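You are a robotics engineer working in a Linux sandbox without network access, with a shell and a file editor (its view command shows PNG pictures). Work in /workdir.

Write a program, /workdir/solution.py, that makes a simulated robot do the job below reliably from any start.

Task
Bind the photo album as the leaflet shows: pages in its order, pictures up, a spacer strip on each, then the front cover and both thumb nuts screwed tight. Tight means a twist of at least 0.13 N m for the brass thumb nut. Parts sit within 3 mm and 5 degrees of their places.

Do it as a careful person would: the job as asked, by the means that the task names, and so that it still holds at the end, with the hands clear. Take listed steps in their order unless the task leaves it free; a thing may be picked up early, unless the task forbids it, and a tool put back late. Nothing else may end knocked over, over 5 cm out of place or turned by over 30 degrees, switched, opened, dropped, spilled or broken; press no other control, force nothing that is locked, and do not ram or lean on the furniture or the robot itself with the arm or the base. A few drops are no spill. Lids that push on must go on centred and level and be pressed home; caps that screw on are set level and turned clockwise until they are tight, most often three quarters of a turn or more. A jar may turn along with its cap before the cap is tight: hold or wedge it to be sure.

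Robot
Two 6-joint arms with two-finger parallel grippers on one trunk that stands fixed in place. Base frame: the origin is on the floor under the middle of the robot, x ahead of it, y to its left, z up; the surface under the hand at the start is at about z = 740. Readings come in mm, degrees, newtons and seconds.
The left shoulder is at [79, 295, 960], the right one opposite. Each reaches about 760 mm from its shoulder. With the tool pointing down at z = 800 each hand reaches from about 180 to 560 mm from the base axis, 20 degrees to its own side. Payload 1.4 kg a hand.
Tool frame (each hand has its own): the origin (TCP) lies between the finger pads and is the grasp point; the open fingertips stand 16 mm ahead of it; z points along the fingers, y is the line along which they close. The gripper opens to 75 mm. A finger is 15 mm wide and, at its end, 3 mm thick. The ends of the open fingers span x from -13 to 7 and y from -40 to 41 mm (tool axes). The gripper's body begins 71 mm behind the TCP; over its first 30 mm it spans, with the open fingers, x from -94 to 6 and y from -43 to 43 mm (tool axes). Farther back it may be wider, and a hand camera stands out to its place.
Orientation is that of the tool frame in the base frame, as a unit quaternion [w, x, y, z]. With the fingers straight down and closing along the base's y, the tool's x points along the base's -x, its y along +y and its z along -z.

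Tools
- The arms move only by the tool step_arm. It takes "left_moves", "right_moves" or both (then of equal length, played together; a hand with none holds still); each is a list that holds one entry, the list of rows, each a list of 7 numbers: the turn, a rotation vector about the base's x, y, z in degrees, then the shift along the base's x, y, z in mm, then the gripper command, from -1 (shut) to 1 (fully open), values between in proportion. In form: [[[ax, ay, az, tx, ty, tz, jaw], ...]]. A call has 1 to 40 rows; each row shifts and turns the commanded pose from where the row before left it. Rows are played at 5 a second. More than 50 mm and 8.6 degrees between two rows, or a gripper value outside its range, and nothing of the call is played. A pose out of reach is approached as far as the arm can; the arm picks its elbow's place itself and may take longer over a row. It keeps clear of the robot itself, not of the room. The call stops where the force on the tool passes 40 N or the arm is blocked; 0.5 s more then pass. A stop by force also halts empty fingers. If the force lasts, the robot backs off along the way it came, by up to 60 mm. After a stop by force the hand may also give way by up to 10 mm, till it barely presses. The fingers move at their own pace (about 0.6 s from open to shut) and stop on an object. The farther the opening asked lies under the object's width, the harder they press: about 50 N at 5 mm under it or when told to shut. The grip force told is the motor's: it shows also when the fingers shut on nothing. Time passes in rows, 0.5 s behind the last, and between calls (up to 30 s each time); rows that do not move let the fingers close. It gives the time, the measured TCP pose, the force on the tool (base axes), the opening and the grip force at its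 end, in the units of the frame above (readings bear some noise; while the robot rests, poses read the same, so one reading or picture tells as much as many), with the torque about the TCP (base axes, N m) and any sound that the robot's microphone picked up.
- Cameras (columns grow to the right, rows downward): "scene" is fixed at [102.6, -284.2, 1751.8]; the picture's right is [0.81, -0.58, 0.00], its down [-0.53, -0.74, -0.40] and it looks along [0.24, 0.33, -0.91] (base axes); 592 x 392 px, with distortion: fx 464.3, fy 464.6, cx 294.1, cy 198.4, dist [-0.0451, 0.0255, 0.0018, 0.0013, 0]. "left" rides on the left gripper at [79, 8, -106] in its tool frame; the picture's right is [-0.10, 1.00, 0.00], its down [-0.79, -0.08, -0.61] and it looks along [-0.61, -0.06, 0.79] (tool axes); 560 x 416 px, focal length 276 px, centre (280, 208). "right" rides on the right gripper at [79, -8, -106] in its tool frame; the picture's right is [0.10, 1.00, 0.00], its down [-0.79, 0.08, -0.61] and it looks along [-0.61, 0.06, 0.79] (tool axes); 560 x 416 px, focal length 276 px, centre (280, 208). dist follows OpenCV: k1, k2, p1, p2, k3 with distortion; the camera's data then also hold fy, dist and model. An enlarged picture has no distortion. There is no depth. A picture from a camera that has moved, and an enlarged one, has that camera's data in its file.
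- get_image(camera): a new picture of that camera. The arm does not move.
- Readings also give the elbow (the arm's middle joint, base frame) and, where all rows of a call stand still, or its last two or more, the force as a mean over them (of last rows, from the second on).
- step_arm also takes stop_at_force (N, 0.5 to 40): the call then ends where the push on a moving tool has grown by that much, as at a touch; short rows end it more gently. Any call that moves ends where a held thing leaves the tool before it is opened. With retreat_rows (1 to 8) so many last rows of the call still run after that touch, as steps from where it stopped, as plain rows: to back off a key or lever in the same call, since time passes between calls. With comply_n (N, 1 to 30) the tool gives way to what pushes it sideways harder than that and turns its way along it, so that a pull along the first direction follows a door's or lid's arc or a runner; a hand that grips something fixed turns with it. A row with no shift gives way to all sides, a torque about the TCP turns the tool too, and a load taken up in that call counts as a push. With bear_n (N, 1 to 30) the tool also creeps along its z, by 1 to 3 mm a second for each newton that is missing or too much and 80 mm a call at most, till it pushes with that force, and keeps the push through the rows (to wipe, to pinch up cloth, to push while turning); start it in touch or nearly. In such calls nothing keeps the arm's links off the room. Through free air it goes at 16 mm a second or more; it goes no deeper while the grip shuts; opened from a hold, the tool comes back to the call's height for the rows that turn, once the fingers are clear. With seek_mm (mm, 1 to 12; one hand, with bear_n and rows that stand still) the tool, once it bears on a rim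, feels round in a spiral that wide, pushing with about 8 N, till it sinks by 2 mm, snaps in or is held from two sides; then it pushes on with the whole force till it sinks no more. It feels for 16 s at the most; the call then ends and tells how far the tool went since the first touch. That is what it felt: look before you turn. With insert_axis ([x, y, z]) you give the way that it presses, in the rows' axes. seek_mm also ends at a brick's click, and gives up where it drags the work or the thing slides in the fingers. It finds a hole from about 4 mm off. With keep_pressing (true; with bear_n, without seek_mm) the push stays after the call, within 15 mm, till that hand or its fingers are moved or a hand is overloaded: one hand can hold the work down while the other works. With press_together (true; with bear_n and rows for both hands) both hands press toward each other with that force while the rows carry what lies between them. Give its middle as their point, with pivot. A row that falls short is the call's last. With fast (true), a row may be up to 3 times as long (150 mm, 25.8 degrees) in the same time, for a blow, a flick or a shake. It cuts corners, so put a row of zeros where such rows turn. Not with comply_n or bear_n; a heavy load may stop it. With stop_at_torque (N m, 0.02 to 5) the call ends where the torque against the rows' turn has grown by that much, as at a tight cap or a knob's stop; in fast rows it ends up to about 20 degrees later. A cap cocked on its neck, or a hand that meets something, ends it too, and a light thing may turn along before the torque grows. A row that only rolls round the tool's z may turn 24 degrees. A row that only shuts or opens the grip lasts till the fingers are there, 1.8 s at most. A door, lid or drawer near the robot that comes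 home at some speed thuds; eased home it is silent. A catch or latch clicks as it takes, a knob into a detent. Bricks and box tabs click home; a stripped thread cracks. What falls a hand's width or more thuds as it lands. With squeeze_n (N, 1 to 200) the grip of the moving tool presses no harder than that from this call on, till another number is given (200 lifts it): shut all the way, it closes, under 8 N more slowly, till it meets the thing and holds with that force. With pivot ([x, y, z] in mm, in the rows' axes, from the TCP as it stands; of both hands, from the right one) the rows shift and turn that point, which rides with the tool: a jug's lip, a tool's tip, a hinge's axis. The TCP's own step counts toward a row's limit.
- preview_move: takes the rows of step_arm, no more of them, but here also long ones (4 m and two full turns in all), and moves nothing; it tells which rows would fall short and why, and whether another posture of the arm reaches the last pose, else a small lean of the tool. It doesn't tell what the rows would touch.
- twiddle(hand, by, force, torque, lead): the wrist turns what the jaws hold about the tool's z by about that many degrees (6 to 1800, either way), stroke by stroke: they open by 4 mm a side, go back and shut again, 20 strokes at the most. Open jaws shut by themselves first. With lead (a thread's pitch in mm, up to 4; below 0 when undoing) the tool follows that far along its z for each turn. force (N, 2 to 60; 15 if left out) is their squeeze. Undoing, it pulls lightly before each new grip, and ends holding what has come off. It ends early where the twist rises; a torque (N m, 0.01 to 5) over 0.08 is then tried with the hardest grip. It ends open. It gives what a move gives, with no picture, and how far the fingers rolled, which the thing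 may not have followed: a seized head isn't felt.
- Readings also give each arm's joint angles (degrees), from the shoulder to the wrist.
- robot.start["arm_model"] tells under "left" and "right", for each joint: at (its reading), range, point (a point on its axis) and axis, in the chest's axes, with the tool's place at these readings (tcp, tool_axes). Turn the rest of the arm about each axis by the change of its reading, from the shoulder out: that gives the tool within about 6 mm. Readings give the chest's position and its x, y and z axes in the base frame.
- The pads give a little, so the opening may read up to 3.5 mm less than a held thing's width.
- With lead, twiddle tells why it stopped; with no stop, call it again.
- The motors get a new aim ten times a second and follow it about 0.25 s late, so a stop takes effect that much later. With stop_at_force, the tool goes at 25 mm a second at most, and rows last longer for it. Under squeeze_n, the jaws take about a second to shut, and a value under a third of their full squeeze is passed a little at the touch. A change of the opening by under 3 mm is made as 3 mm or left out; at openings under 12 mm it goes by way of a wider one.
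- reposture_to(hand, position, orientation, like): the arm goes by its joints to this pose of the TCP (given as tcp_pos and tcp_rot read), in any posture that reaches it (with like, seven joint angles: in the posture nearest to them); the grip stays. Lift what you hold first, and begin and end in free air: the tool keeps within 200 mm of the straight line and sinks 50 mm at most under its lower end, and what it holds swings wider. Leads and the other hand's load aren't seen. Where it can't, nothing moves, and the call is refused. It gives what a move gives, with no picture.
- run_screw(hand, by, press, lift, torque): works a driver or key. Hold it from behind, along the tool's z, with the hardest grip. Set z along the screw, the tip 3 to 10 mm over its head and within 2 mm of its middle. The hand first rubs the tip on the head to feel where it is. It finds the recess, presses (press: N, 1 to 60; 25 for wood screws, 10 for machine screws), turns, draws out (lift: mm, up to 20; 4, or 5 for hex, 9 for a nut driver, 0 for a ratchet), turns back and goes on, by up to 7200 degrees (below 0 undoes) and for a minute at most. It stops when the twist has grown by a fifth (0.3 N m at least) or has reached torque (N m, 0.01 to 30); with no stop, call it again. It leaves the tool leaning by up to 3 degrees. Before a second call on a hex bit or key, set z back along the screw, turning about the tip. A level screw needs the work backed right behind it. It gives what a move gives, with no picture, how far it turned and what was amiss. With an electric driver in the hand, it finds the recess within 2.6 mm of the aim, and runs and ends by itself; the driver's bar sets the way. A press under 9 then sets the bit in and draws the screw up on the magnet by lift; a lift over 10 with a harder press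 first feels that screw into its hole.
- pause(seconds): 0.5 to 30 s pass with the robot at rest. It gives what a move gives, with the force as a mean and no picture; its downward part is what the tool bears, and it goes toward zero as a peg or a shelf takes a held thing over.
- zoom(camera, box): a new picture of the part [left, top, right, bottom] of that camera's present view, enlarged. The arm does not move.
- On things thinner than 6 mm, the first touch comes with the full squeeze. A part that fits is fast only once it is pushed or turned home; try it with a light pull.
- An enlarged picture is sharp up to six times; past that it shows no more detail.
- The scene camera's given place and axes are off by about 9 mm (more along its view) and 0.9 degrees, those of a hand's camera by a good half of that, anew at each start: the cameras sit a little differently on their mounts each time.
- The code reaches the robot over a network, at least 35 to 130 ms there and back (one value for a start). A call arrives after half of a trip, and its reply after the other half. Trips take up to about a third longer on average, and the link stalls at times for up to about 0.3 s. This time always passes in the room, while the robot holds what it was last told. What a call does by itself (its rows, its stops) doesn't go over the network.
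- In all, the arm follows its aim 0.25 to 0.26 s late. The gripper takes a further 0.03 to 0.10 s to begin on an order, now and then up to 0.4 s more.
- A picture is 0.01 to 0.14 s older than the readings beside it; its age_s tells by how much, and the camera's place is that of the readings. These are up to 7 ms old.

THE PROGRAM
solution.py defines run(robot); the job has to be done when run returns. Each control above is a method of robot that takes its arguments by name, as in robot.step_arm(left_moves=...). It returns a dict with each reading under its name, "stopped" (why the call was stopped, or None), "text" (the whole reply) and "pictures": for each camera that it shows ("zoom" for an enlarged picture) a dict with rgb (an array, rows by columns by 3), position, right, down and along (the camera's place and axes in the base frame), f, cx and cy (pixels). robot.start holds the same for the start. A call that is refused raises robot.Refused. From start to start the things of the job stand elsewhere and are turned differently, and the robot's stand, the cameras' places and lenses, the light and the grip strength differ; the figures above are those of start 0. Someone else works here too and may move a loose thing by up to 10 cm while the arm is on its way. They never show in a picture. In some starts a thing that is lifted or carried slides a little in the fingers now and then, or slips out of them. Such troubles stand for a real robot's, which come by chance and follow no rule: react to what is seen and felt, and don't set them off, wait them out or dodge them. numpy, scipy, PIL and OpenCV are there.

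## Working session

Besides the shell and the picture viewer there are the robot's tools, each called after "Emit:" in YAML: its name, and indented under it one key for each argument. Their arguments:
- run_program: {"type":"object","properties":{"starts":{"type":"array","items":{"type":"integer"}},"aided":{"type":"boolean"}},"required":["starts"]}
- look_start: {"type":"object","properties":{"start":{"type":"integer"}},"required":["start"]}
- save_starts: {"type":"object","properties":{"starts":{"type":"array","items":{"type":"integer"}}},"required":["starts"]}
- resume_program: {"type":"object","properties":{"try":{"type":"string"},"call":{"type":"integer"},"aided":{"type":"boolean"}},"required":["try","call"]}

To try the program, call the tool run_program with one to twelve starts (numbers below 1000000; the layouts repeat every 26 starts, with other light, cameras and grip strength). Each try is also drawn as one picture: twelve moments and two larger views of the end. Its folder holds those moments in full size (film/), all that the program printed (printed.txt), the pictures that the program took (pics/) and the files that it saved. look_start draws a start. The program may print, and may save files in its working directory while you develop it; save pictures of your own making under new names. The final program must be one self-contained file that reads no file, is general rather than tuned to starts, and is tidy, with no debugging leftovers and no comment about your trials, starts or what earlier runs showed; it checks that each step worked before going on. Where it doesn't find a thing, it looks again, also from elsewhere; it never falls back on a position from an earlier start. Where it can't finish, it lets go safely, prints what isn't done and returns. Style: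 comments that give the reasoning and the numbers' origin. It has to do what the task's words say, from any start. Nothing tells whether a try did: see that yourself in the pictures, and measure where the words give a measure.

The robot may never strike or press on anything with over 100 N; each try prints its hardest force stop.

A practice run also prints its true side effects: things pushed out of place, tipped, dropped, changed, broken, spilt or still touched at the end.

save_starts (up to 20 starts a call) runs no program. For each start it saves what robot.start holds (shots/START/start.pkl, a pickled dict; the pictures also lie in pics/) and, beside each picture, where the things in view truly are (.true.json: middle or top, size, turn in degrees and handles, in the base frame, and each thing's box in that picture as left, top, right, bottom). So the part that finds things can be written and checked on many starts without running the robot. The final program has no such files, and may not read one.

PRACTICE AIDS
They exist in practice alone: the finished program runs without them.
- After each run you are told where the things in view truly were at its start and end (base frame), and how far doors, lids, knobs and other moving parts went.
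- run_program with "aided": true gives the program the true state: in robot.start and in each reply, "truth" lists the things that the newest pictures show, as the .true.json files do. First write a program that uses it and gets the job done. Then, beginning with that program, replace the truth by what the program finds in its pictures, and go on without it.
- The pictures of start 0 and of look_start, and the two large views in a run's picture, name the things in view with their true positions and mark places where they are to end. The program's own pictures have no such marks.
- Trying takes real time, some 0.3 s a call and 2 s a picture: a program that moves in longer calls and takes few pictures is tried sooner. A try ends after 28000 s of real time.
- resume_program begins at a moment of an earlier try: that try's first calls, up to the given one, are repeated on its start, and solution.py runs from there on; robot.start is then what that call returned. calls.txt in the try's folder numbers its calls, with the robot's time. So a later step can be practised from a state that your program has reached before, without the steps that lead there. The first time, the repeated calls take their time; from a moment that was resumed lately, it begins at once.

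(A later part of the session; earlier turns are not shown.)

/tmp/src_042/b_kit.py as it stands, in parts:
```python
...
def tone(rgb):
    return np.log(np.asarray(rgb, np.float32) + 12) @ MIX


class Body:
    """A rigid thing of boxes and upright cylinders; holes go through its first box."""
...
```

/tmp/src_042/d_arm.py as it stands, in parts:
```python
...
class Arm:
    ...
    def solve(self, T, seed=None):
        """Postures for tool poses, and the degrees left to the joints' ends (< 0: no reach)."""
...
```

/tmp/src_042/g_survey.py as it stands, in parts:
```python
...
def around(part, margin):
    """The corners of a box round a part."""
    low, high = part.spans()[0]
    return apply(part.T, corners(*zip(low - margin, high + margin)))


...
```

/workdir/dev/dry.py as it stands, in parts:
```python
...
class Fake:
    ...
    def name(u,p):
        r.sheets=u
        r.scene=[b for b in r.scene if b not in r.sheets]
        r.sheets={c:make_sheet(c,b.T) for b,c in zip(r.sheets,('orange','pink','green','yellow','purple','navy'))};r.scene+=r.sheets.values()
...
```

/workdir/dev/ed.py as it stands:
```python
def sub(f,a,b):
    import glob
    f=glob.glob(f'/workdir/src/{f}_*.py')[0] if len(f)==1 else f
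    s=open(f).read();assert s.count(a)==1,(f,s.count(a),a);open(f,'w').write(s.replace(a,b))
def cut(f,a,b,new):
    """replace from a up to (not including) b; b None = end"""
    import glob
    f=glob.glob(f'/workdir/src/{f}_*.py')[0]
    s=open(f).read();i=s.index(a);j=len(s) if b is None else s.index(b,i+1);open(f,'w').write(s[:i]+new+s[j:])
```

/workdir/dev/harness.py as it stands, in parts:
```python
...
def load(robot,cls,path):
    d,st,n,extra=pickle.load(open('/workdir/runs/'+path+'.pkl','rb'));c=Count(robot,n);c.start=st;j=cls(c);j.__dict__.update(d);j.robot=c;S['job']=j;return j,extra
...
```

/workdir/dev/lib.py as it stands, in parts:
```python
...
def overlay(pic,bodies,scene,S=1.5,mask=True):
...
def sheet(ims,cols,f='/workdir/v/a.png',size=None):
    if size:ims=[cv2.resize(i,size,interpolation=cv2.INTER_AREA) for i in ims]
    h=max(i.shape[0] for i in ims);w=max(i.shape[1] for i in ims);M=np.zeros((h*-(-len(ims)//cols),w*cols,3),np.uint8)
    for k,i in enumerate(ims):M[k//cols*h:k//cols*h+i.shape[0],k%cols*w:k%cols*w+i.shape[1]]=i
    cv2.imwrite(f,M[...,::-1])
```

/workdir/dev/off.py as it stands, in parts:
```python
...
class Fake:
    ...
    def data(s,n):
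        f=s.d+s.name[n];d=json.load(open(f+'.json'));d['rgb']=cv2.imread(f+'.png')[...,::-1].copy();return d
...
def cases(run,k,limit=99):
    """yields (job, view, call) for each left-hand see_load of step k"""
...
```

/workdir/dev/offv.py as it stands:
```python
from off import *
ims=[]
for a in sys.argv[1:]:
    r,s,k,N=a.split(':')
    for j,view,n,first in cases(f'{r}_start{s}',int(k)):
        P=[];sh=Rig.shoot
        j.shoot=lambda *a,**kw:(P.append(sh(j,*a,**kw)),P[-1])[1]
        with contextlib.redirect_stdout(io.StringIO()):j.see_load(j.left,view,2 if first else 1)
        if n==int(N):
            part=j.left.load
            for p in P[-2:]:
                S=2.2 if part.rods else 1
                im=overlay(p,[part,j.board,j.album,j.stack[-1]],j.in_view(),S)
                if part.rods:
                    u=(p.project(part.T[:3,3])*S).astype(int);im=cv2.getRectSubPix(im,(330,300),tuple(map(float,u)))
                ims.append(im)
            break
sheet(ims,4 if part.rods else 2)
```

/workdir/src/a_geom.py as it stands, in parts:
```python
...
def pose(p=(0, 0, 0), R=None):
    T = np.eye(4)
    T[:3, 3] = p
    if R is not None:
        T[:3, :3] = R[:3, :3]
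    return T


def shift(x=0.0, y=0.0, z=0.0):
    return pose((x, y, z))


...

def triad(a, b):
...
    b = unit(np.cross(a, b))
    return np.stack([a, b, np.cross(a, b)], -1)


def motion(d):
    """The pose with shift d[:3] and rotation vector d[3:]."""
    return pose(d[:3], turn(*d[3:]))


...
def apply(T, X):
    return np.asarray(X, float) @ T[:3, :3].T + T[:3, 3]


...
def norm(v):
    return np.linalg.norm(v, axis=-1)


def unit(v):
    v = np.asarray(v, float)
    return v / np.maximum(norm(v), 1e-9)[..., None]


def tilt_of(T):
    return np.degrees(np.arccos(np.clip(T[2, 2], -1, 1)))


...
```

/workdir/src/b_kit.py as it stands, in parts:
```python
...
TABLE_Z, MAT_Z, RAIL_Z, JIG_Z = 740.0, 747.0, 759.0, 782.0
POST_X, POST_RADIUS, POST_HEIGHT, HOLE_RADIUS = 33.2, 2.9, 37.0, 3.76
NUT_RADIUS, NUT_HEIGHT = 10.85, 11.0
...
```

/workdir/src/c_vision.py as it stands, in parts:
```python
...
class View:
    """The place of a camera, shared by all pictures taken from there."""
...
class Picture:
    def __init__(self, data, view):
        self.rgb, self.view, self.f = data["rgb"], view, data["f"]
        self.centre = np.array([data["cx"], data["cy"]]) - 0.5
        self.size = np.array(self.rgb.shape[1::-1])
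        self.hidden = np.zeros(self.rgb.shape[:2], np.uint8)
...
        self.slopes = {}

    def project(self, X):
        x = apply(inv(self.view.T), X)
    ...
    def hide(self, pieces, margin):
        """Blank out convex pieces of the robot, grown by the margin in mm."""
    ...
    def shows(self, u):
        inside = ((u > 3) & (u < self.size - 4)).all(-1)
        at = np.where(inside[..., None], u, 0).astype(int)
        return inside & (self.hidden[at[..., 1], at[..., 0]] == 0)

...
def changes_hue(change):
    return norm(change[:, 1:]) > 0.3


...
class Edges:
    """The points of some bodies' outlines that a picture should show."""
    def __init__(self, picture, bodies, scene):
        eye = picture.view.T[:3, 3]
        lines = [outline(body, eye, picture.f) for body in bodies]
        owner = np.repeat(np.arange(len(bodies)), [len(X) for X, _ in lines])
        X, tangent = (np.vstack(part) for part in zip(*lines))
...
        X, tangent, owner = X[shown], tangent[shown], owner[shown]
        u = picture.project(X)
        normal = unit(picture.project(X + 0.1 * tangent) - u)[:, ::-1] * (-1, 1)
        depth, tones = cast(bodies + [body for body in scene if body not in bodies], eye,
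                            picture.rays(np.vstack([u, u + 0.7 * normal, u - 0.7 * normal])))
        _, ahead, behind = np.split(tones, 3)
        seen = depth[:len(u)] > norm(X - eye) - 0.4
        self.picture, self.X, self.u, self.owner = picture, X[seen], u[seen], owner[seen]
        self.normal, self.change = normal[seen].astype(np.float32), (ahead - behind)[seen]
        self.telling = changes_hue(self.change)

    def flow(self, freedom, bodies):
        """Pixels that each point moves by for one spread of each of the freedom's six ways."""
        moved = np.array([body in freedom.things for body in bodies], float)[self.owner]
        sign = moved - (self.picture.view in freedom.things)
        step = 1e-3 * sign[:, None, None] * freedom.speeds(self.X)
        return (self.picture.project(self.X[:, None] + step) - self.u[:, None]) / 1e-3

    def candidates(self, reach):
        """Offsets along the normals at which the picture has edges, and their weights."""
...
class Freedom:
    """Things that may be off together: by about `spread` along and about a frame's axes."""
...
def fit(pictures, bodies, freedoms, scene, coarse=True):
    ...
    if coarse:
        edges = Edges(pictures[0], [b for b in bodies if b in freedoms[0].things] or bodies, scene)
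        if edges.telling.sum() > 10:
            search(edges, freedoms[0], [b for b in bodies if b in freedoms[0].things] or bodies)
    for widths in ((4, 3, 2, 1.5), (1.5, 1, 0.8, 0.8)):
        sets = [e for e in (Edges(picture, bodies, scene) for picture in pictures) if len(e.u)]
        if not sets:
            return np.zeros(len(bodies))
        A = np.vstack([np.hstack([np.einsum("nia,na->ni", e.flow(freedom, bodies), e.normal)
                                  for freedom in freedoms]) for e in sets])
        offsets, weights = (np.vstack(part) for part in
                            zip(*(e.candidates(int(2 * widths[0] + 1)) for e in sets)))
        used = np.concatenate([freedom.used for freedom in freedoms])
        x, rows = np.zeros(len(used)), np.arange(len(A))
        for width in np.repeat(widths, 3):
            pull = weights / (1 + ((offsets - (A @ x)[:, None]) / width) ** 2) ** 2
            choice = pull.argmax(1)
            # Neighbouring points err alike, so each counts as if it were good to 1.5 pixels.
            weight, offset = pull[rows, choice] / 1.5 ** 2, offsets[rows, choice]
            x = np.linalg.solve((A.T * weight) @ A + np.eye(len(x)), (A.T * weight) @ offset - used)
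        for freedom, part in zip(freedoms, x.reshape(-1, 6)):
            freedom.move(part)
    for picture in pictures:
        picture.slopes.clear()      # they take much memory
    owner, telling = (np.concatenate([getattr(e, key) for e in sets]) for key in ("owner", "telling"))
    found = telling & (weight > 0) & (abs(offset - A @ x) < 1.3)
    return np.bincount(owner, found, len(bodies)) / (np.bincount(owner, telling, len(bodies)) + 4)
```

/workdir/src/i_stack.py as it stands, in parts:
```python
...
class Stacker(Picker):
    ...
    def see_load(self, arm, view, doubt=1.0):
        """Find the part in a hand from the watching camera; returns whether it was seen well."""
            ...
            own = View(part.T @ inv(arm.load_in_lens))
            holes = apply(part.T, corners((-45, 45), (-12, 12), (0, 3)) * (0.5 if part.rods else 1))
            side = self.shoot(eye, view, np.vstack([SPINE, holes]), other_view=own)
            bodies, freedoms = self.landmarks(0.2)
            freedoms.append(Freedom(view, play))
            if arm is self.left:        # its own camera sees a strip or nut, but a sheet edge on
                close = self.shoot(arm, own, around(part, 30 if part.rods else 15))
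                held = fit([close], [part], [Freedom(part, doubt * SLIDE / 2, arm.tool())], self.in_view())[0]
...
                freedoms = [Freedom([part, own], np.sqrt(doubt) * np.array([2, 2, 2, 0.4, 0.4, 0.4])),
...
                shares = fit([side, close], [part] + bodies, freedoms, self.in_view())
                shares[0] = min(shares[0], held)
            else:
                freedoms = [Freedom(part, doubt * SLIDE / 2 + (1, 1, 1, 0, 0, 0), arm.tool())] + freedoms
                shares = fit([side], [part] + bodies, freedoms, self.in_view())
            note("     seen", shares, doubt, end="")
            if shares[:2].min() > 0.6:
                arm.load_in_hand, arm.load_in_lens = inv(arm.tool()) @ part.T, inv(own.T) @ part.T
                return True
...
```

View /workdir/v/a.png

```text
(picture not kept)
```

```bash
cd /workdir && cp -r src /tmp/src_042 && python - <<'EOF'
import sys;sys.path.insert(0,'dev')
from ed import *
sub('c','''        self.slopes = {}

    def project''','''        self.ignored = []       # bodies whose outlines are not looked for in it
        self.slopes = {}

    def project''')
sub('c','''        shown = picture.shows(picture.project(X))
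''','''        shown = picture.shows(picture.project(X)) & np.array([b not in picture.ignored for b in bodies])[owner]
''')
sub('a','''def motion(d):''','''def triad(a, b):
    """Square axes (also stacks of them): the first is the unit vector a, the second square to b."""
    b = unit(np.cross(a, b))
    return np.stack([a, b, np.cross(a, b)], -1)


def motion(d):''')
sub('f','''
        def triad(a, b):
            b = unit(np.cross(a, b))
            return np.stack([a, b, np.cross(a, b)], -1)

''','')
sub('i','''                freedoms = [Freedom([part, own], np.sqrt(doubt) * np.array([2, 2, 2, 0.4, 0.4, 0.4])),
                            Freedom(part, (0.3, 0.3, 0.3, 0.5, 0.5, 0.5))] + freedoms
''','''                close.ignored = [part]
                sight = pose(part.T[:3, 3], triad(unit((part.T - own.T)[:3, 3]), (0, 0, 1)))
                freedoms = [Freedom([part, own], np.sqrt(doubt) * np.array([2, 2, 2, 0.4, 0.4, 0.4])),
                            Freedom(own, (3, 0.1, 0.1, 0.3, 0.3, 0.3), sight)] + freedoms
''')
EOF
cat > dev/offn.sh <<'EOF'
export OMP_NUM_THREADS=1
python dev/off.py 042:99:11:8 042:99:12:8 042:82:11:10 042:88:11:4 042:88:12:7 042:87:11:4 042:87:12:6 042:78:11:8 042:78:12:8 042:80:11:8 042:80:12:8 042:81:11:8 042:81:12:8 042:86:11:8 042:86:12:8 042:93:11:8 042:93:12:8 042:97:11:8 042:97:12:8 > /tmp/offn.txt
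python - <<'E'
import re
for l in open('/tmp/offn.txt'):
    if l[0]=='#':print('\n'+l[12:].strip(),end=': ');continue
    g=re.findall(r'\[(.*?)\]',l);o=[float(x) for x in g[0].split()];sh=float(g[2].split()[0])
    print(('[%.1f %.1f %.1f]'%tuple(o) if o[2]<2.5 else '(%.1f %.1f)'%tuple(o[:2]) if o[2]<12 else '').replace('0.','.')+('' if sh>.7 else '?%d'%(sh*100)),end=' ')
E
EOF
time bash dev/offn.sh
```

```text
99 11:  (-.7 .7) (1.8 .7) (.1 -.2) [.3 .1 -3.2] [.3 -.0 -3.4] [.2 .2 -4.7] 
99 12:  (.4 -.5)?68 [1.1 -.2 1.9] [-.2 -.1 -4.6] (2.9 .7) (1.4 -.1) [2.9 .1 -.1]?61 [2.9 .2 -.1]?68 
82 11: ?59 (-.9 -.1)?21 (-.5 1.4)?32 (-.4 -.0)?21 (-1.4 .8)?20 (.9 1.2)?25 (-.9 1.9)?21 (.1 -.9) [.1 -1.1 -2.8]?32 [.1 -1.1 -2.9] 
88 11: ?38 (-.6 -.1) [.0 .0 -4.3] 
88 12:  (-.7 -.1) (2.9 .1) (-.8 -1.0)?39 (-.1 -.5) [-.2 .1 -4.0] [-.1 .1 -4.0] 
87 11: ?57 (-.2 .7)?57 [-.2 .3 -4.2] 
87 12:  [1.2 .2 1.6]?45 (4.0 -.3) (3.6 .1) (.8 .7) [1.2 .4 1.6] 
78 11:  (.0 .1) [-.1 .1 -4.6] 
78 12:  (1.1 .5) (-.3 .2) (-.8 .8) (.8 -.4)?68 [2.2 -1.6 .3]?57 [2.4 -1.6 .1]?46 [2.3 -1.0 -.1]?46 
80 11:  (-1.8 1.1)?69 (.6 2.1) (.8 1.5)?50 (-1.7 1.7) (-1.1 1.9) [1.8 .2 .4]?38 (-1.9 .6)?35 
80 12:  (-1.6 1.1) (.4 .1)?68 [2.5 .1 -.5]?52 [2.7 .2 -.5]?50 (-.4 .3)?62 (-.5 .7) [.3 .4 -.9] 
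81 11:  (-1.9 .3) (1.0 -.1) (.7 -1.0)?43 [.4 -.9 -2.8] 
81 12:  (.4 -.5) [.6 -.3 -4.3] 
86 11:  (.2 -.1) [2.8 -.5 .3] (-1.1 -.4) (-.5 -.2) [1.4 -.2 .2] [2.6 -.0 -.7] Traceback (most recent call last):
  File "<stdin>", line 4, in <module>
ValueError: could not convert string to float: '.'

real	0m42.087s
user	1m9.450s
sys	0m3.450s
```

```bash
cd /workdir/dev && sed -i 's/S=2.2 if part.rods else 1/crop=part.rods and not os.environ.get("FULL");S=2.2 if crop else 1.25/; s/                if part.rods:/                if crop:/; s/4 if part.rods else 2/4 if crop else 2/' offv.py && FULL=1 python offv.py 042:82:11:396
```

```text
(no output)
```

View /workdir/v/a.png

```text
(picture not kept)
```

```bash
cd /workdir/dev && cat ../runs/042_start82/pics/000_right.json | tr -d ' \n'; echo; awk '$1>=383 && $1<=396' ../runs/042_start82/fits.txt | grep board | sed -E "s/ +/ /g; s/\[ /[/g; s/ \]/]/g; s/([^0-9])0\./\1./g; s/\['[^]]*\]//"; cat > t.py <<'EOF'
from off import *
import copy
for j,view,n,first in cases('042_start82',11):break
r=j.robot
bodies=[j.board,j.album,j.stack[-1]];T0=[b.T for b in [j.album]+j.stack];V0=view.T
print(j.stack[-1].T[:3,3],tilt_of(j.stack[-1].T))
ims=[]
for n in (384,395):
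  d=r.data(n);print(n,{k:v for k,v in d.items() if k!='rgb'})
  for sc in (0.97,1,1.03):
    for b,T in zip([j.album]+j.stack,T0):b.T=T
    v=View(V0@shift(z=-250*(sc-1)));p=Picture(dict(d,f=d['f']*sc),v)
    for it in range(4):
        s=fit([p],bodies,[Freedom(v,(2,2,2,.7,.7,.7),shift(0,64,810)),Freedom([j.album]+j.stack,(.5,.5,0,0,0,.3)),Freedom(j.stack[-1],(.5,.5,.5,.5,.5,.5))],j.scene)
    print(sc,s,gap(v.T,V0),j.album.T[:3,3],gap(j.stack[-1].T,shift(0,64,808.5)))
    if sc==1:ims.append(overlay(p,bodies,j.scene,1.25))
sheet(ims,2)
EOF
python t.py
```

```text
{"position":[199.0,-446.4,1098.5],"right":[-0.0951,0.9954,-0.0117],"down":[0.7865,0.0824,0.6121],"along":[0.6103,0.049,-0.7907],"f":276.3,"cx":280.0,"cy":208.0,"age_s":0.022}
383 250  [.98 .45] [-1.35 -1.18 .53 .04 -.05 -.01]
384 251  [.97 .55 .77] [.05 -.35 . . . .02] [.06 -1.06 .04 -.04 .01 .29] [-.28 -.08 .09 .02 -.08 .02]
387 253  [.94 .94 .52 .71] [.76 -.1 .91 1.02 .34 .98] [.76 -.1 .91 1.02 .34 .98] [.02 .02 . . . -.01] [.36 .07 -.05 -. .08 .13] [.06 .17 -.03 .01 -.05 -.03]
390 255  [.92 .89 .64 .69] [-.08 -.65 -.19 .18 .04 .16] [-.08 -.65 -.19 .18 .04 .16] [-.01 .01 . . . -.03] [.09 -.04 -.04 .01 .04 .] [-.1 .23 -.13 -.01 -.03 .]
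393 257  [.82 .88 .69 .71] [.45 1.09 .28 -.41 -.07 -.27] [.45 1.09 .28 -.41 -.07 -.27] [-.01 -.12 . . . -.05] [.02 -.16 . .01 .02 -.04] [-.08 .04 -.12 -.01 -.02 .01]
396 259  [.93 .85 .57 .76] [-.36 -.83 -.02 .28 -.01 .24] [-.36 -.83 -.02 .28 -.01 .24] [.01 .09 . . . -.01] [-.02 .07 -.02 . .03 .01] [-.03 .12 -.07 . -.02 .]
[ -0.17  62.64 808.33] 0.30198323411686684
384 {'position': [574.1, -77.9, 979.3], 'right': [0.9506, 0.0896, -0.2974], 'down': [-0.0375, -0.9173, -0.3964], 'along': [-0.3083, 0.3879, -0.8686], 'f': 900.8, 'cx': 318.3, 'cy': 577.1, 'age_s': 0.036}
0.97 [0.82 0.65 0.91] [-2.87  5.16 -5.86 -0.38 -0.44  0.21] [  0.3   62.95 785.  ] [ 0.2  -1.85  0.08 -0.34 -0.29  0.01]
1 [0.87 0.69 0.87] [-1.92 -1.49 -1.85  0.5  -0.49 -0.01] [  0.28  62.19 785.  ] [ 0.35 -2.87  0.48 -0.01 -0.47 -0.08]
1.03 [0.86 0.82 0.96] [ 0.39 -7.87  5.17  0.86 -0.28 -0.15] [ -0.65  62.65 785.  ] [-0.77 -2.66  0.3   0.2  -0.53 -0.25]
395 {'position': [574.0, -77.6, 979.3], 'right': [0.951, 0.0895, -0.296], 'down': [-0.0371, -0.9173, -0.3966], 'along': [-0.3071, 0.388, -0.869], 'f': 898.0, 'cx': 319.2, 'cy': 575.8, 'age_s': 0.045}
0.97 [0.7  0.74 0.91] [-2.56  5.1  -5.86 -0.42 -0.39  0.15] [  0.24  62.82 785.  ] [ 0.15 -2.24  0.1  -0.1  -0.15 -0.06]
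1 [0.78 0.75 0.9 ] [-1.42 -1.12 -1.59  0.37 -0.4  -0.05] [  0.24  62.25 785.  ] [ 0.33 -3.05  0.43  0.09 -0.27 -0.13]
1.03 [0.77 0.82 0.86] [ 0.11 -8.3   5.34  0.86 -0.37 -0.21] [ -0.91  62.41 785.  ] [-1.07 -2.81  0.04  0.16 -0.33 -0.21]
```

View /workdir/v/a.png

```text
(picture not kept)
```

```bash
cd /workdir/dev && python - <<'EOF'
import json,glob,collections
c=collections.defaultdict(set)
for f in glob.glob('/workdir/shots/*/pics/*scene.true.json'):
    t=json.load(open(f))
    for x in (t if isinstance(t,list) else t.get('things',t)):
        c[x['name']].add(tuple(x.get('size',())))
for k,v in c.items():print(k,list(v)[:3],len(v))
EOF
cat > t.py <<'EOF'
from off import *
import glob
from multiprocessing import Pool
def one(run):
  out=[]
  for k in (1,3,5,7,9,11):
    if not os.path.exists(f'/workdir/runs/{run}/{k}.pkl'):continue
    F=lib.fit;rec=[]
    lib.fit=lambda P,*a,**kw:(rec.append(P),F(P,*a,**kw))[1]
    for j,view,n,first in cases(run,k):break
    lib.fit=F;P=[p for p in rec if len(p)==2][-1];top=j.stack[-1]
    posts=[]
    for x in(-POST_X,POST_X):
        b=Body('p',j.album.T@shift(x),'blue');b.rods=[(0,36,POST_RADIUS)];b.rings=[(0,37,2.1)];posts.append(b)
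    j.album.rods=[];j.album.rings=[]
    s=fit(P[:1],posts,[Freedom(b,(1,0,1,0,0,0)) for b in posts],j.scene,coarse=False)
    a,b=((inv(j.album.T)@b.T)[:3,3] for b in posts)
    out.append((b[0]-a[0],a[2],b[2],*s))
  return run,np.array(out)
if __name__=='__main__':
  for run,o in Pool(2).map(one,[os.path.basename(r) for r in glob.glob('/workdir/runs/042_*')]):print(run,o[:,0],o[:,1:].mean(0))
EOF
OMP_NUM_THREADS=1 python t.py
```

```text
pink album page [(150.0, 106.0, 5.0)] 1
brown spacer strip [(20.0, 106.0, 3.0)] 1
yellow album page [(150.0, 106.0, 5.0)] 1
green album page [(150.0, 106.0, 5.0)] 1
orange album page [(150.0, 106.0, 5.0)] 1
purple album page [(150.0, 106.0, 5.0)] 1
album front cover [(150.0, 106.0, 3.0)] 1
brass thumb nut [(21.0, 22.0, 11.0)] 1
album back cover [(150.0, 106.0, 40.0)] 1
bookbinding project board [(680.0, 320.0, 45.0)] 1
folded red t-shirt [(189.0, 229.0, 21.0)] 1
keepsake box [(266.0, 356.0, 30.0)] 1
folded green t-shirt [(189.0, 229.0, 21.0)] 1
toy cube [(34.0, 34.0, 34.0)] 1
042_start83 [66.19 66.26 66.23] [0.14 0.15 0.88 0.88]
042_start80 [65.98 66.07 66.24 66.24 66.28 66.34] [0.01 0.28 0.76 0.77]
042_start79 [66.2] [0.22 0.6  0.87 0.89]
042_start78 [66.21 66.11 66.09 66.24 66.26 66.34] [0.35 0.45 0.83 0.81]
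042_start82 [66.25 66.02 66.07 66.34 66.26 65.9 ] [0.32 0.49 0.81 0.8 ]
042_start99 [66.21 66.19 66.15 66.2  66.21 66.29] [0.18 0.51 0.82 0.81]
042_start87 [66.24 66.32 66.2  65.87 66.14 65.99] [0.46 0.61 0.82 0.83]
042_start97 [66.22 65.98 66.32 65.83 66.25 66.15] [0.17 0.18 0.76 0.75]
042_start81 [66.27 66.1  66.12 66.23 66.27 66.28] [0.29 0.29 0.82 0.8 ]
042_start88 [66.25 65.72 66.04 66.4  66.29 66.16] [0.14 0.09 0.8  0.81]
042_start93 [66.1  66.2  66.17 66.19 66.28 66.3 ] [0.17 0.26 0.82 0.82]
042_start86 [66.24 66.04 66.26 66.04 66.26 66.12] [0.26 0.37 0.82 0.83]
```

```bash
cd /workdir/dev && cat > cal.py <<'EOF'
from off import *
import glob,collections
from multiprocessing import Pool
def rows(P,bodies,frs,scene):
    R=[];W=[];O=[];AA=[]
    for p in P:
        e=Edges(p,bodies,scene)
        if not len(e.u):continue
        A=np.hstack([np.einsum("nia,na->ni",e.flow(f,bodies),e.normal) for f in frs])
        o,w=e.candidates(5);pull=w/(1+(o/2)**2)**2;c=pull.argmax(1);r=np.arange(len(c))
        for i in r:
            b=bodies[e.owner[i]];x=apply(inv(b.T),e.X[i]);nm=b.name.split()[-1] if 'page' in b.name else b.name.split()[0]
            g=lambda v:(p.project(e.X[i]+b.T[:3,:3]@np.array(v)*.01)-e.u[i])@e.normal[i]/.01
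            d={}
            for sp,_ in b.boxes:
                on=abs(sp-x)<1e-6
                if on.sum()>=2 and (x>sp[0]-1e-6).all() and (x<sp[1]+1e-6).all():
                    for s,a in np.argwhere(on):d[(nm,'xyz'[a],round(x[a],1))]=g(np.eye(3)[a])
                    break
            else:
                sx=np.sign(x[0]);rad=x[:2]-(sx*POST_X,0);d[(nm,'px',0)]=g((sx,0,0));d[(nm,'r',round(norm(rad),1))]=g((*unit(rad),0))
                if norm(rad)<2.5:d[(nm,'tip',0)]=g((0,0,1))
            R.append(d)
        W.append(pull[r,c]/2.25);O.append(o[r,c]);AA.append(A)
    W,O,A=np.concatenate(W),np.concatenate(O),np.vstack(AA);keys=sorted({k for d in R for k in d})
    B=np.array([[d.get(k,0) for k in keys] for d in R]);H=inv((A.T*W)@A+np.eye(A.shape[1]));C=(B.T*W)@A
    return keys,(B.T*W)@B-C@H@C.T,(B.T*W)@O-C@H@((A.T*W)@O)
def one(run):
  out=[]
  for k in (1,3,5,7,9,11,12):
    if not os.path.exists(f'/workdir/runs/{run}/{k}.pkl'):continue
    F=lib.fit;rec=[]
    lib.fit=lambda P,*a,**kw:(rec.append(P),F(P,*a,**kw))[1]
    for j,view,n,first in cases(run,k):break
    P=[p for p in rec if len(p)==2][-1]
    with contextlib.redirect_stdout(io.StringIO()):ok=j.see_load(j.left,view,2)
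    lib.fit=F;part=j.left.load
    frs=lambda:[Freedom(v,(3,3,3,1,1,1),shift(0,64,800)) for v in {p.view for p in P}]+[Freedom([j.album]+j.stack,(1,1,0,0,0,.5)),Freedom(j.stack[-1],(.6,.6,.3,.3,.2,.5))]
    if ok:
        c=[p for p in rec if len(p)==2][-1][1];c.hide([around(part,0)],1);P=P+[c]
    bodies=[j.board,j.album,j.stack[-1]]
    for _ in range(2):fit(P,bodies,frs(),j.scene,coarse=False)
    out.append(rows(P,bodies,frs(),j.scene))
  return out
if __name__=='__main__':
  res=sum(Pool(2).map(one,[os.path.basename(r) for r in glob.glob('/workdir/runs/042_*')]),[])
  keys=sorted({k for r in res for k in r[0]});H=np.zeros((len(keys),)*2);b=np.zeros(len(keys))
  for k,h,g in res:i=[keys.index(x) for x in k];H[np.ix_(i,i)]+=h;b[i]+=g
  fixed=[k[0] in('back','front','page') and k[1] in 'xy' and abs(k[2]) in(53,139,11) or k==('back','z',0) for k in keys]
  x=np.linalg.solve(H+np.diag(np.where(fixed,1e6,30)),b)
  last=None
  for k,v,h in zip(keys,x,np.diag(H)):
    if h>100:
        if k[:2]!=last:print('\n',*k[:2],end=': ');last=k[:2]
        print(f'{k[2]:g}>{k[2]+v:.2f}({h/1000:.0f})',end=' ')
EOF
time OMP_NUM_THREADS=1 python cal.py
```

```text
 back px: 0>-0.07(13) 
 back r: 2.1>2.07(2) 2.9>2.88(20) 
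 back tip: 0>-0.02(1) 
 back x: -53>-53.00(2) 53>53.00(1) 
 back y: -139>-139.00(0) 11>11.00(1) 
 back z: -3>-2.93(0) 0>0.00(0) 
 board x: -185>-184.78(0) -154>-154.01(0) -146>-146.38(0) -84>-83.95(1) -76>-76.17(1) -61>-60.91(3) -60.4>-60.20(1) -53.5>-53.46(0) -19>-18.95(5) -11>-11.17(5) 51>51.22(5) 53.5>53.57(0) 59>58.98(6) 60.4>60.29(2) 61>60.92(5) 125>124.85(2) 130>129.56(0) 
 board y: -181>-181.18(0) -83>-82.86(0) -82.4>-82.46(0) 59.4>59.50(0) 75.5>75.63(1) 82.4>82.43(1) 83>83.05(2) 105>105.42(1) 190>190.46(0) 290>289.59(0) 
 board z: 746>745.23(0) 747>747.63(2) 751>750.93(0) 759>758.94(2) 782>781.77(1) 785>784.58(1) 
 front px: 0>-0.03(1) 
 front r: 3.8>3.74(1) 
 front x: -53>-53.00(1) 53>53.00(1) 
 front y: -139>-139.00(0) 11>11.00(1) 
 front z: -0>-0.09(0) 3>2.92(1) 
 page px: 0>-0.11(2) 
 page r: 3.8>3.88(4) 
 page x: -53>-53.00(9) -45>-44.98(7) 45>45.04(5) 53>53.00(5) 
 page y: -139>-139.00(1) -127>-126.11(0) -18>-18.12(3) 11>11.00(3) 
 page z: 0>0.49(0) 1.7>1.52(4) 4.6>4.51(3) 
real	1m7.074s
user	2m7.508s
sys	0m3.252s
```

```bash
cd /workdir && python - <<'EOF'
import sys;sys.path.insert(0,'dev')
from ed import *
sub('b','= 33.2, 2.9, 37.0, 3.76','= 33.1, 2.9, 37.0, 3.8')
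sub('c','''        self.telling = changes_hue(self.change)
''','''        self.telling = changes_hue(self.change)
        # Posts and nuts have few points, yet they are what has to meet: they must not be outvoted.
        brass = np.minimum(*(norm(side - tone(COLOURS["brass"])) for side in (ahead, behind)))[seen] < 1e-3
        self.votes = np.where(brass & self.telling, 10, 1)
''')
sub('c','''        x, rows = np.zeros(len(used)), np.arange(len(A))
''','''        x, rows, votes = np.zeros(len(used)), np.arange(len(A)), np.concatenate([e.votes for e in sets])
''')
sub('c','weight, offset = pull[rows, choice] / 1.5 ** 2','weight, offset = votes * pull[rows, choice] / 1.5 ** 2')
sub('dev/offn.sh','float(x) for','float(x+"0") for');sub('dev/offn.sh','g[2].split()[0]','g[2].split()[0]+"0"')
EOF
bash dev/offn.sh
```

```text
99 11:  (-.7 .5) (1.8 .6) (.1 -.3) [.4 .0 -3.5] [.5 -.1 -3.6] [.4 .1 -4.9] 
99 12:  (.6 -.4)?68 [1.2 -.3 1.8] [.5 .1 -4.5] (3.0 .7) (1.5 -.1) [2.8 -.0 -.3] [3.0 .0 -.4] 
82 11:  [-.7 -.5 2.0] (-.2 1.3) (-.4 -.1) [-1.6 .6 1.2] (.8 1.2) [-1.1 1.9 2.0] [-.2 .3 1.6] [.0 .1 -4.9] [.0 .1 -4.9] 
88 11:  (-.1 .0) [.1 .1 -4.8] 
88 12:  (-.9 .2) (2.8 .2) (-.8 -1.2) (-.2 -.7) [-.2 -.0 -4.2] [-.2 .0 -4.2] 
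87 11:  (.1 .4) [-.0 .3 -4.5] 
87 12:  [.9 .4 1.1] (3.6 -.1) (3.5 -.1) (.7 .5) [1.0 .3 1.2] 
78 11:  (.2 .3) [.2 .1 -4.6] 
78 12:  (1.0 .4) (-.4 .1) (-1.0 .7)?70 (.6 -.4) [2.1 -1.1 -.2]?64 [2.3 -1.2 -.3]?65 [2.4 -1.1 -.3]?65 
80 11:  (-1.5 1.2) (1.1 2.2) [.8 2.0 2.3]?68 (-1.4 1.7) (-.7 1.9) [1.6 1.5 -.3]?47 [-2.1 2.6 2.0] 
80 12:  (-1.6 1.6) (.5 .5)?70 [2.4 .4 .1]?62 [2.5 .3 -.0]?52 (2.3 -2.9)?70 (3.0 -2.4) (4.0 -3.3) 
81 11:  (-1.8 .3) (1.1 -.0) (.2 -.0) [-.2 -.1 -3.8] 
81 12:  (-.1 -.1) [-.0 .3 -4.6] 
86 11:  (.6 -.1) [3.5 -.7 -.0] (-.4 -.6) [.2 -.3 2.1] [2.0 -.2 -.2] [3.2 -.6 -.4] (-1.0 -.4) 
86 12:  (-.1 .4) [-.6 .3 -5.0] 
93 11:  (1.5 -.3) (-.5 .0) (.4 .4) [.1 .1 -4.7] 
93 12:  [-.6 -.9 2.1] (.4 -.4) [3.9 .2 .8]?67 (2.3 1.5) (-1.4 -1.0) (-.8 .2) (1.0 -.4) 
97 11:  [-2.6 .3 1.6] (.8 -1.1) (-.6 -.5) [1.8 -.2 -.8] (-1.2 .8) (-1.4 -.0)?7 [.1 -.0 -4.7] 
97 12:  (.1 -.3) [.0 .2 -4.5] 
```

```bash
cd /workdir && dev/L 042_start79 | sed -n '/== 1 /,$p' | head -8 | cut -c1-150; for s in 78 87 88 99; do dev/L 042_start$s | awk -v s=$s '/^==/{k=$2} /not to be seen well/{printf "%s:%s ",s,k}'; done; echo; cd dev; OMP_NUM_THREADS=1 python off.py 042:79:1:6; FULL=1 python offv.py 042:79:1:$(OMP_NUM_THREADS=1 python off.py 042:79:1:1 | tail -1 | cut -d' ' -f1)
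```

```text
== 1 its spacer strip 68
opening spacer strip 19.7
watch [.88 .95 .93] [-.32 63.61 785.] -.11 [12. -237. 220.]
 seen [.6 .8 .86 .84] 2 seen [.63 .76 .73 .77] 5 in hand [.12 .36 5.73] seen [.51 .79 .81 .87] 1.0 seen [.47 .69 .8 .7] 3.0 seen [.58 .7 .81 .7] 6Tryi
watch [.86 .96 .97] [-.11 64.1 785.] -.18 [-68. -191. 241.]
 seen [.6 .71 .73 .84] 2 seen [.8 .48 .75 .63] 5 seen [.7 .61 .71 .69] 6 in hand [1.06 .51 4.25] seen [.46 .69 .68 .89] 1.0 seen [.64 .33 .7 .67] 3.0 
watch [.91 .93 .96] [-.18 64.44 785.] -.07 [-33. -218. 227.]
 seen [.55 .45 .81 .66] 2 seen [.7 .47 .84 .64] 5 seen [.69 .39 .83 .54] 6Trying again, as the spacer strip is not to be seen well in the hand.
78:1 78:1 87:12 87:12 87:12 87:12 87:12 88:7 88:7 88:12 99:12 99:12 99:12 99:12 99:12 
## 042_start79 1
81 [.48 -.5 18.94 .48 -.38 18.93] [-.33 64.1 ] seen [.45 .91 .86 .87] 2 seen [.39 .9 .85 .87] 5 seen [.43 .9 .83 .87] 6
83 [.8 .68 22.26 .8 .86 22.51] [-.31 64.11] seen [.85 .91 .86 .86] 1
86 [1.26 -.6 8. 1.25 -1.26 9.23] [-.3 64.19] seen [.81 .89 .83 .87] 1
88 [1.3 -.64 7.76 1.29 -1.27 9.04] [-.29 64.23] seen [.89 .87 .8 .86] 1
90 [1.38 -.79 7.54 1.36 -1.4 8.86] [-.27 64.3 ] seen [.87 .87 .86 .87] 1
98 [-.3 -1.19 20.45 -.3 -1.45 20.44] [-.1 64.17] seen [.39 .81 .91 .88] 2 seen [.3 .82 .84 .87] 5 seen [.35 .8 .9 .91] 6
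```

View /workdir/v/a.png

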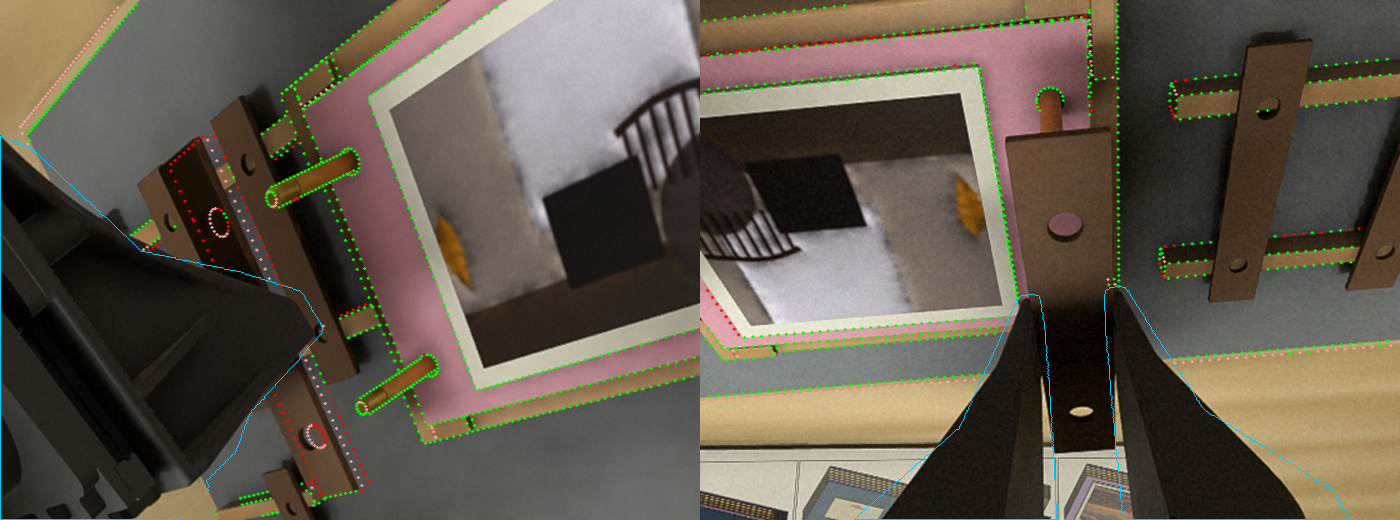

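```bash
cd /workdir/dev && cat > t.py <<'EOF'
from off import *
F=lib.fit;ims=[]
def fit(P,bodies,frs,scene,*a,**kw):
    T0=[f.things[0].T for f in frs];r=F(P,bodies,frs,scene,*a,**kw)
    if bodies[0].colour=='brown':
        print('  ',len(P),r,*[gap(f.things[0].T,t) for f,t in zip(frs[:2],T0)],file=sys.__stdout__)
        if len(P)==1:ims.append(overlay(P[0],bodies,scene,1.6)[130:620,340:580])
    return r
lib.fit=fit
for j,view,n,first in cases('042_start79',1,3):
    with contextlib.redirect_stdout(io.StringIO()):ok=j.see_load(j.left,view,2 if first else 1)
    a=j.left;print(n,ok,apply(a.mount@a.load_in_lens,(0,0,1.5)),a.errors[3])
sheet(ims,5)
EOF
python t.py
```

```text
   1 [0.83] [-2.43  0.22  5.33 -0.07  2.03 -0.4 ]
   2 [0.45 0.91 0.86 0.87] [ 2.95  1.42 -1.31 -0.07  0.12  0.17] [ 0.85  1.37  1.79 -0.08  0.26  0.13]
   1 [0.81] [-2.57  0.21  5.51 -0.49  2.13 -0.4 ]
   2 [0.39 0.9  0.85 0.87] [ 3.21  1.43 -1.55 -0.07  0.15  0.18] [ 0.9   1.44  1.82 -0.09  0.28  0.1 ]
   1 [0.81] [-2.58  0.2   5.52 -0.57  2.13 -0.41]
   2 [0.43 0.9  0.83 0.87] [ 3.41  1.52 -1.93 -0.13  0.1   0.15] [ 0.9   1.7   1.41 -0.15  0.21  0.07]
81 False [-1.   0.  11.5] [-6.6  -0.18 -2.24  0.3   0.43  0.21]
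   1 [0.85] [ 0.75 -0.18  1.15 -0.07 -0.37 -0.11]
   2 [0.89 0.91 0.86 0.86] [-0.41  1.39  2.41 -0.09  0.13  0.16] [ 0.98  1.18  2.32 -0.04  0.36  0.15]
83 True [-1.33 -0.15  9.65] [-6.6  -0.18 -2.24  0.3   0.43  0.21]
   1 [0.89] [ 0.71 -0.13 -0.68 -0.05  0.14 -0.16]
   2 [0.81 0.89 0.83 0.87] [-0.56  0.27  0.71 -0.06 -0.05  0.06] [0.04 0.2  0.17 0.01 0.02 0.02]
86 True [-1.44 -0.25  9.79] [-6.6  -0.18 -2.24  0.3   0.43  0.21]
```

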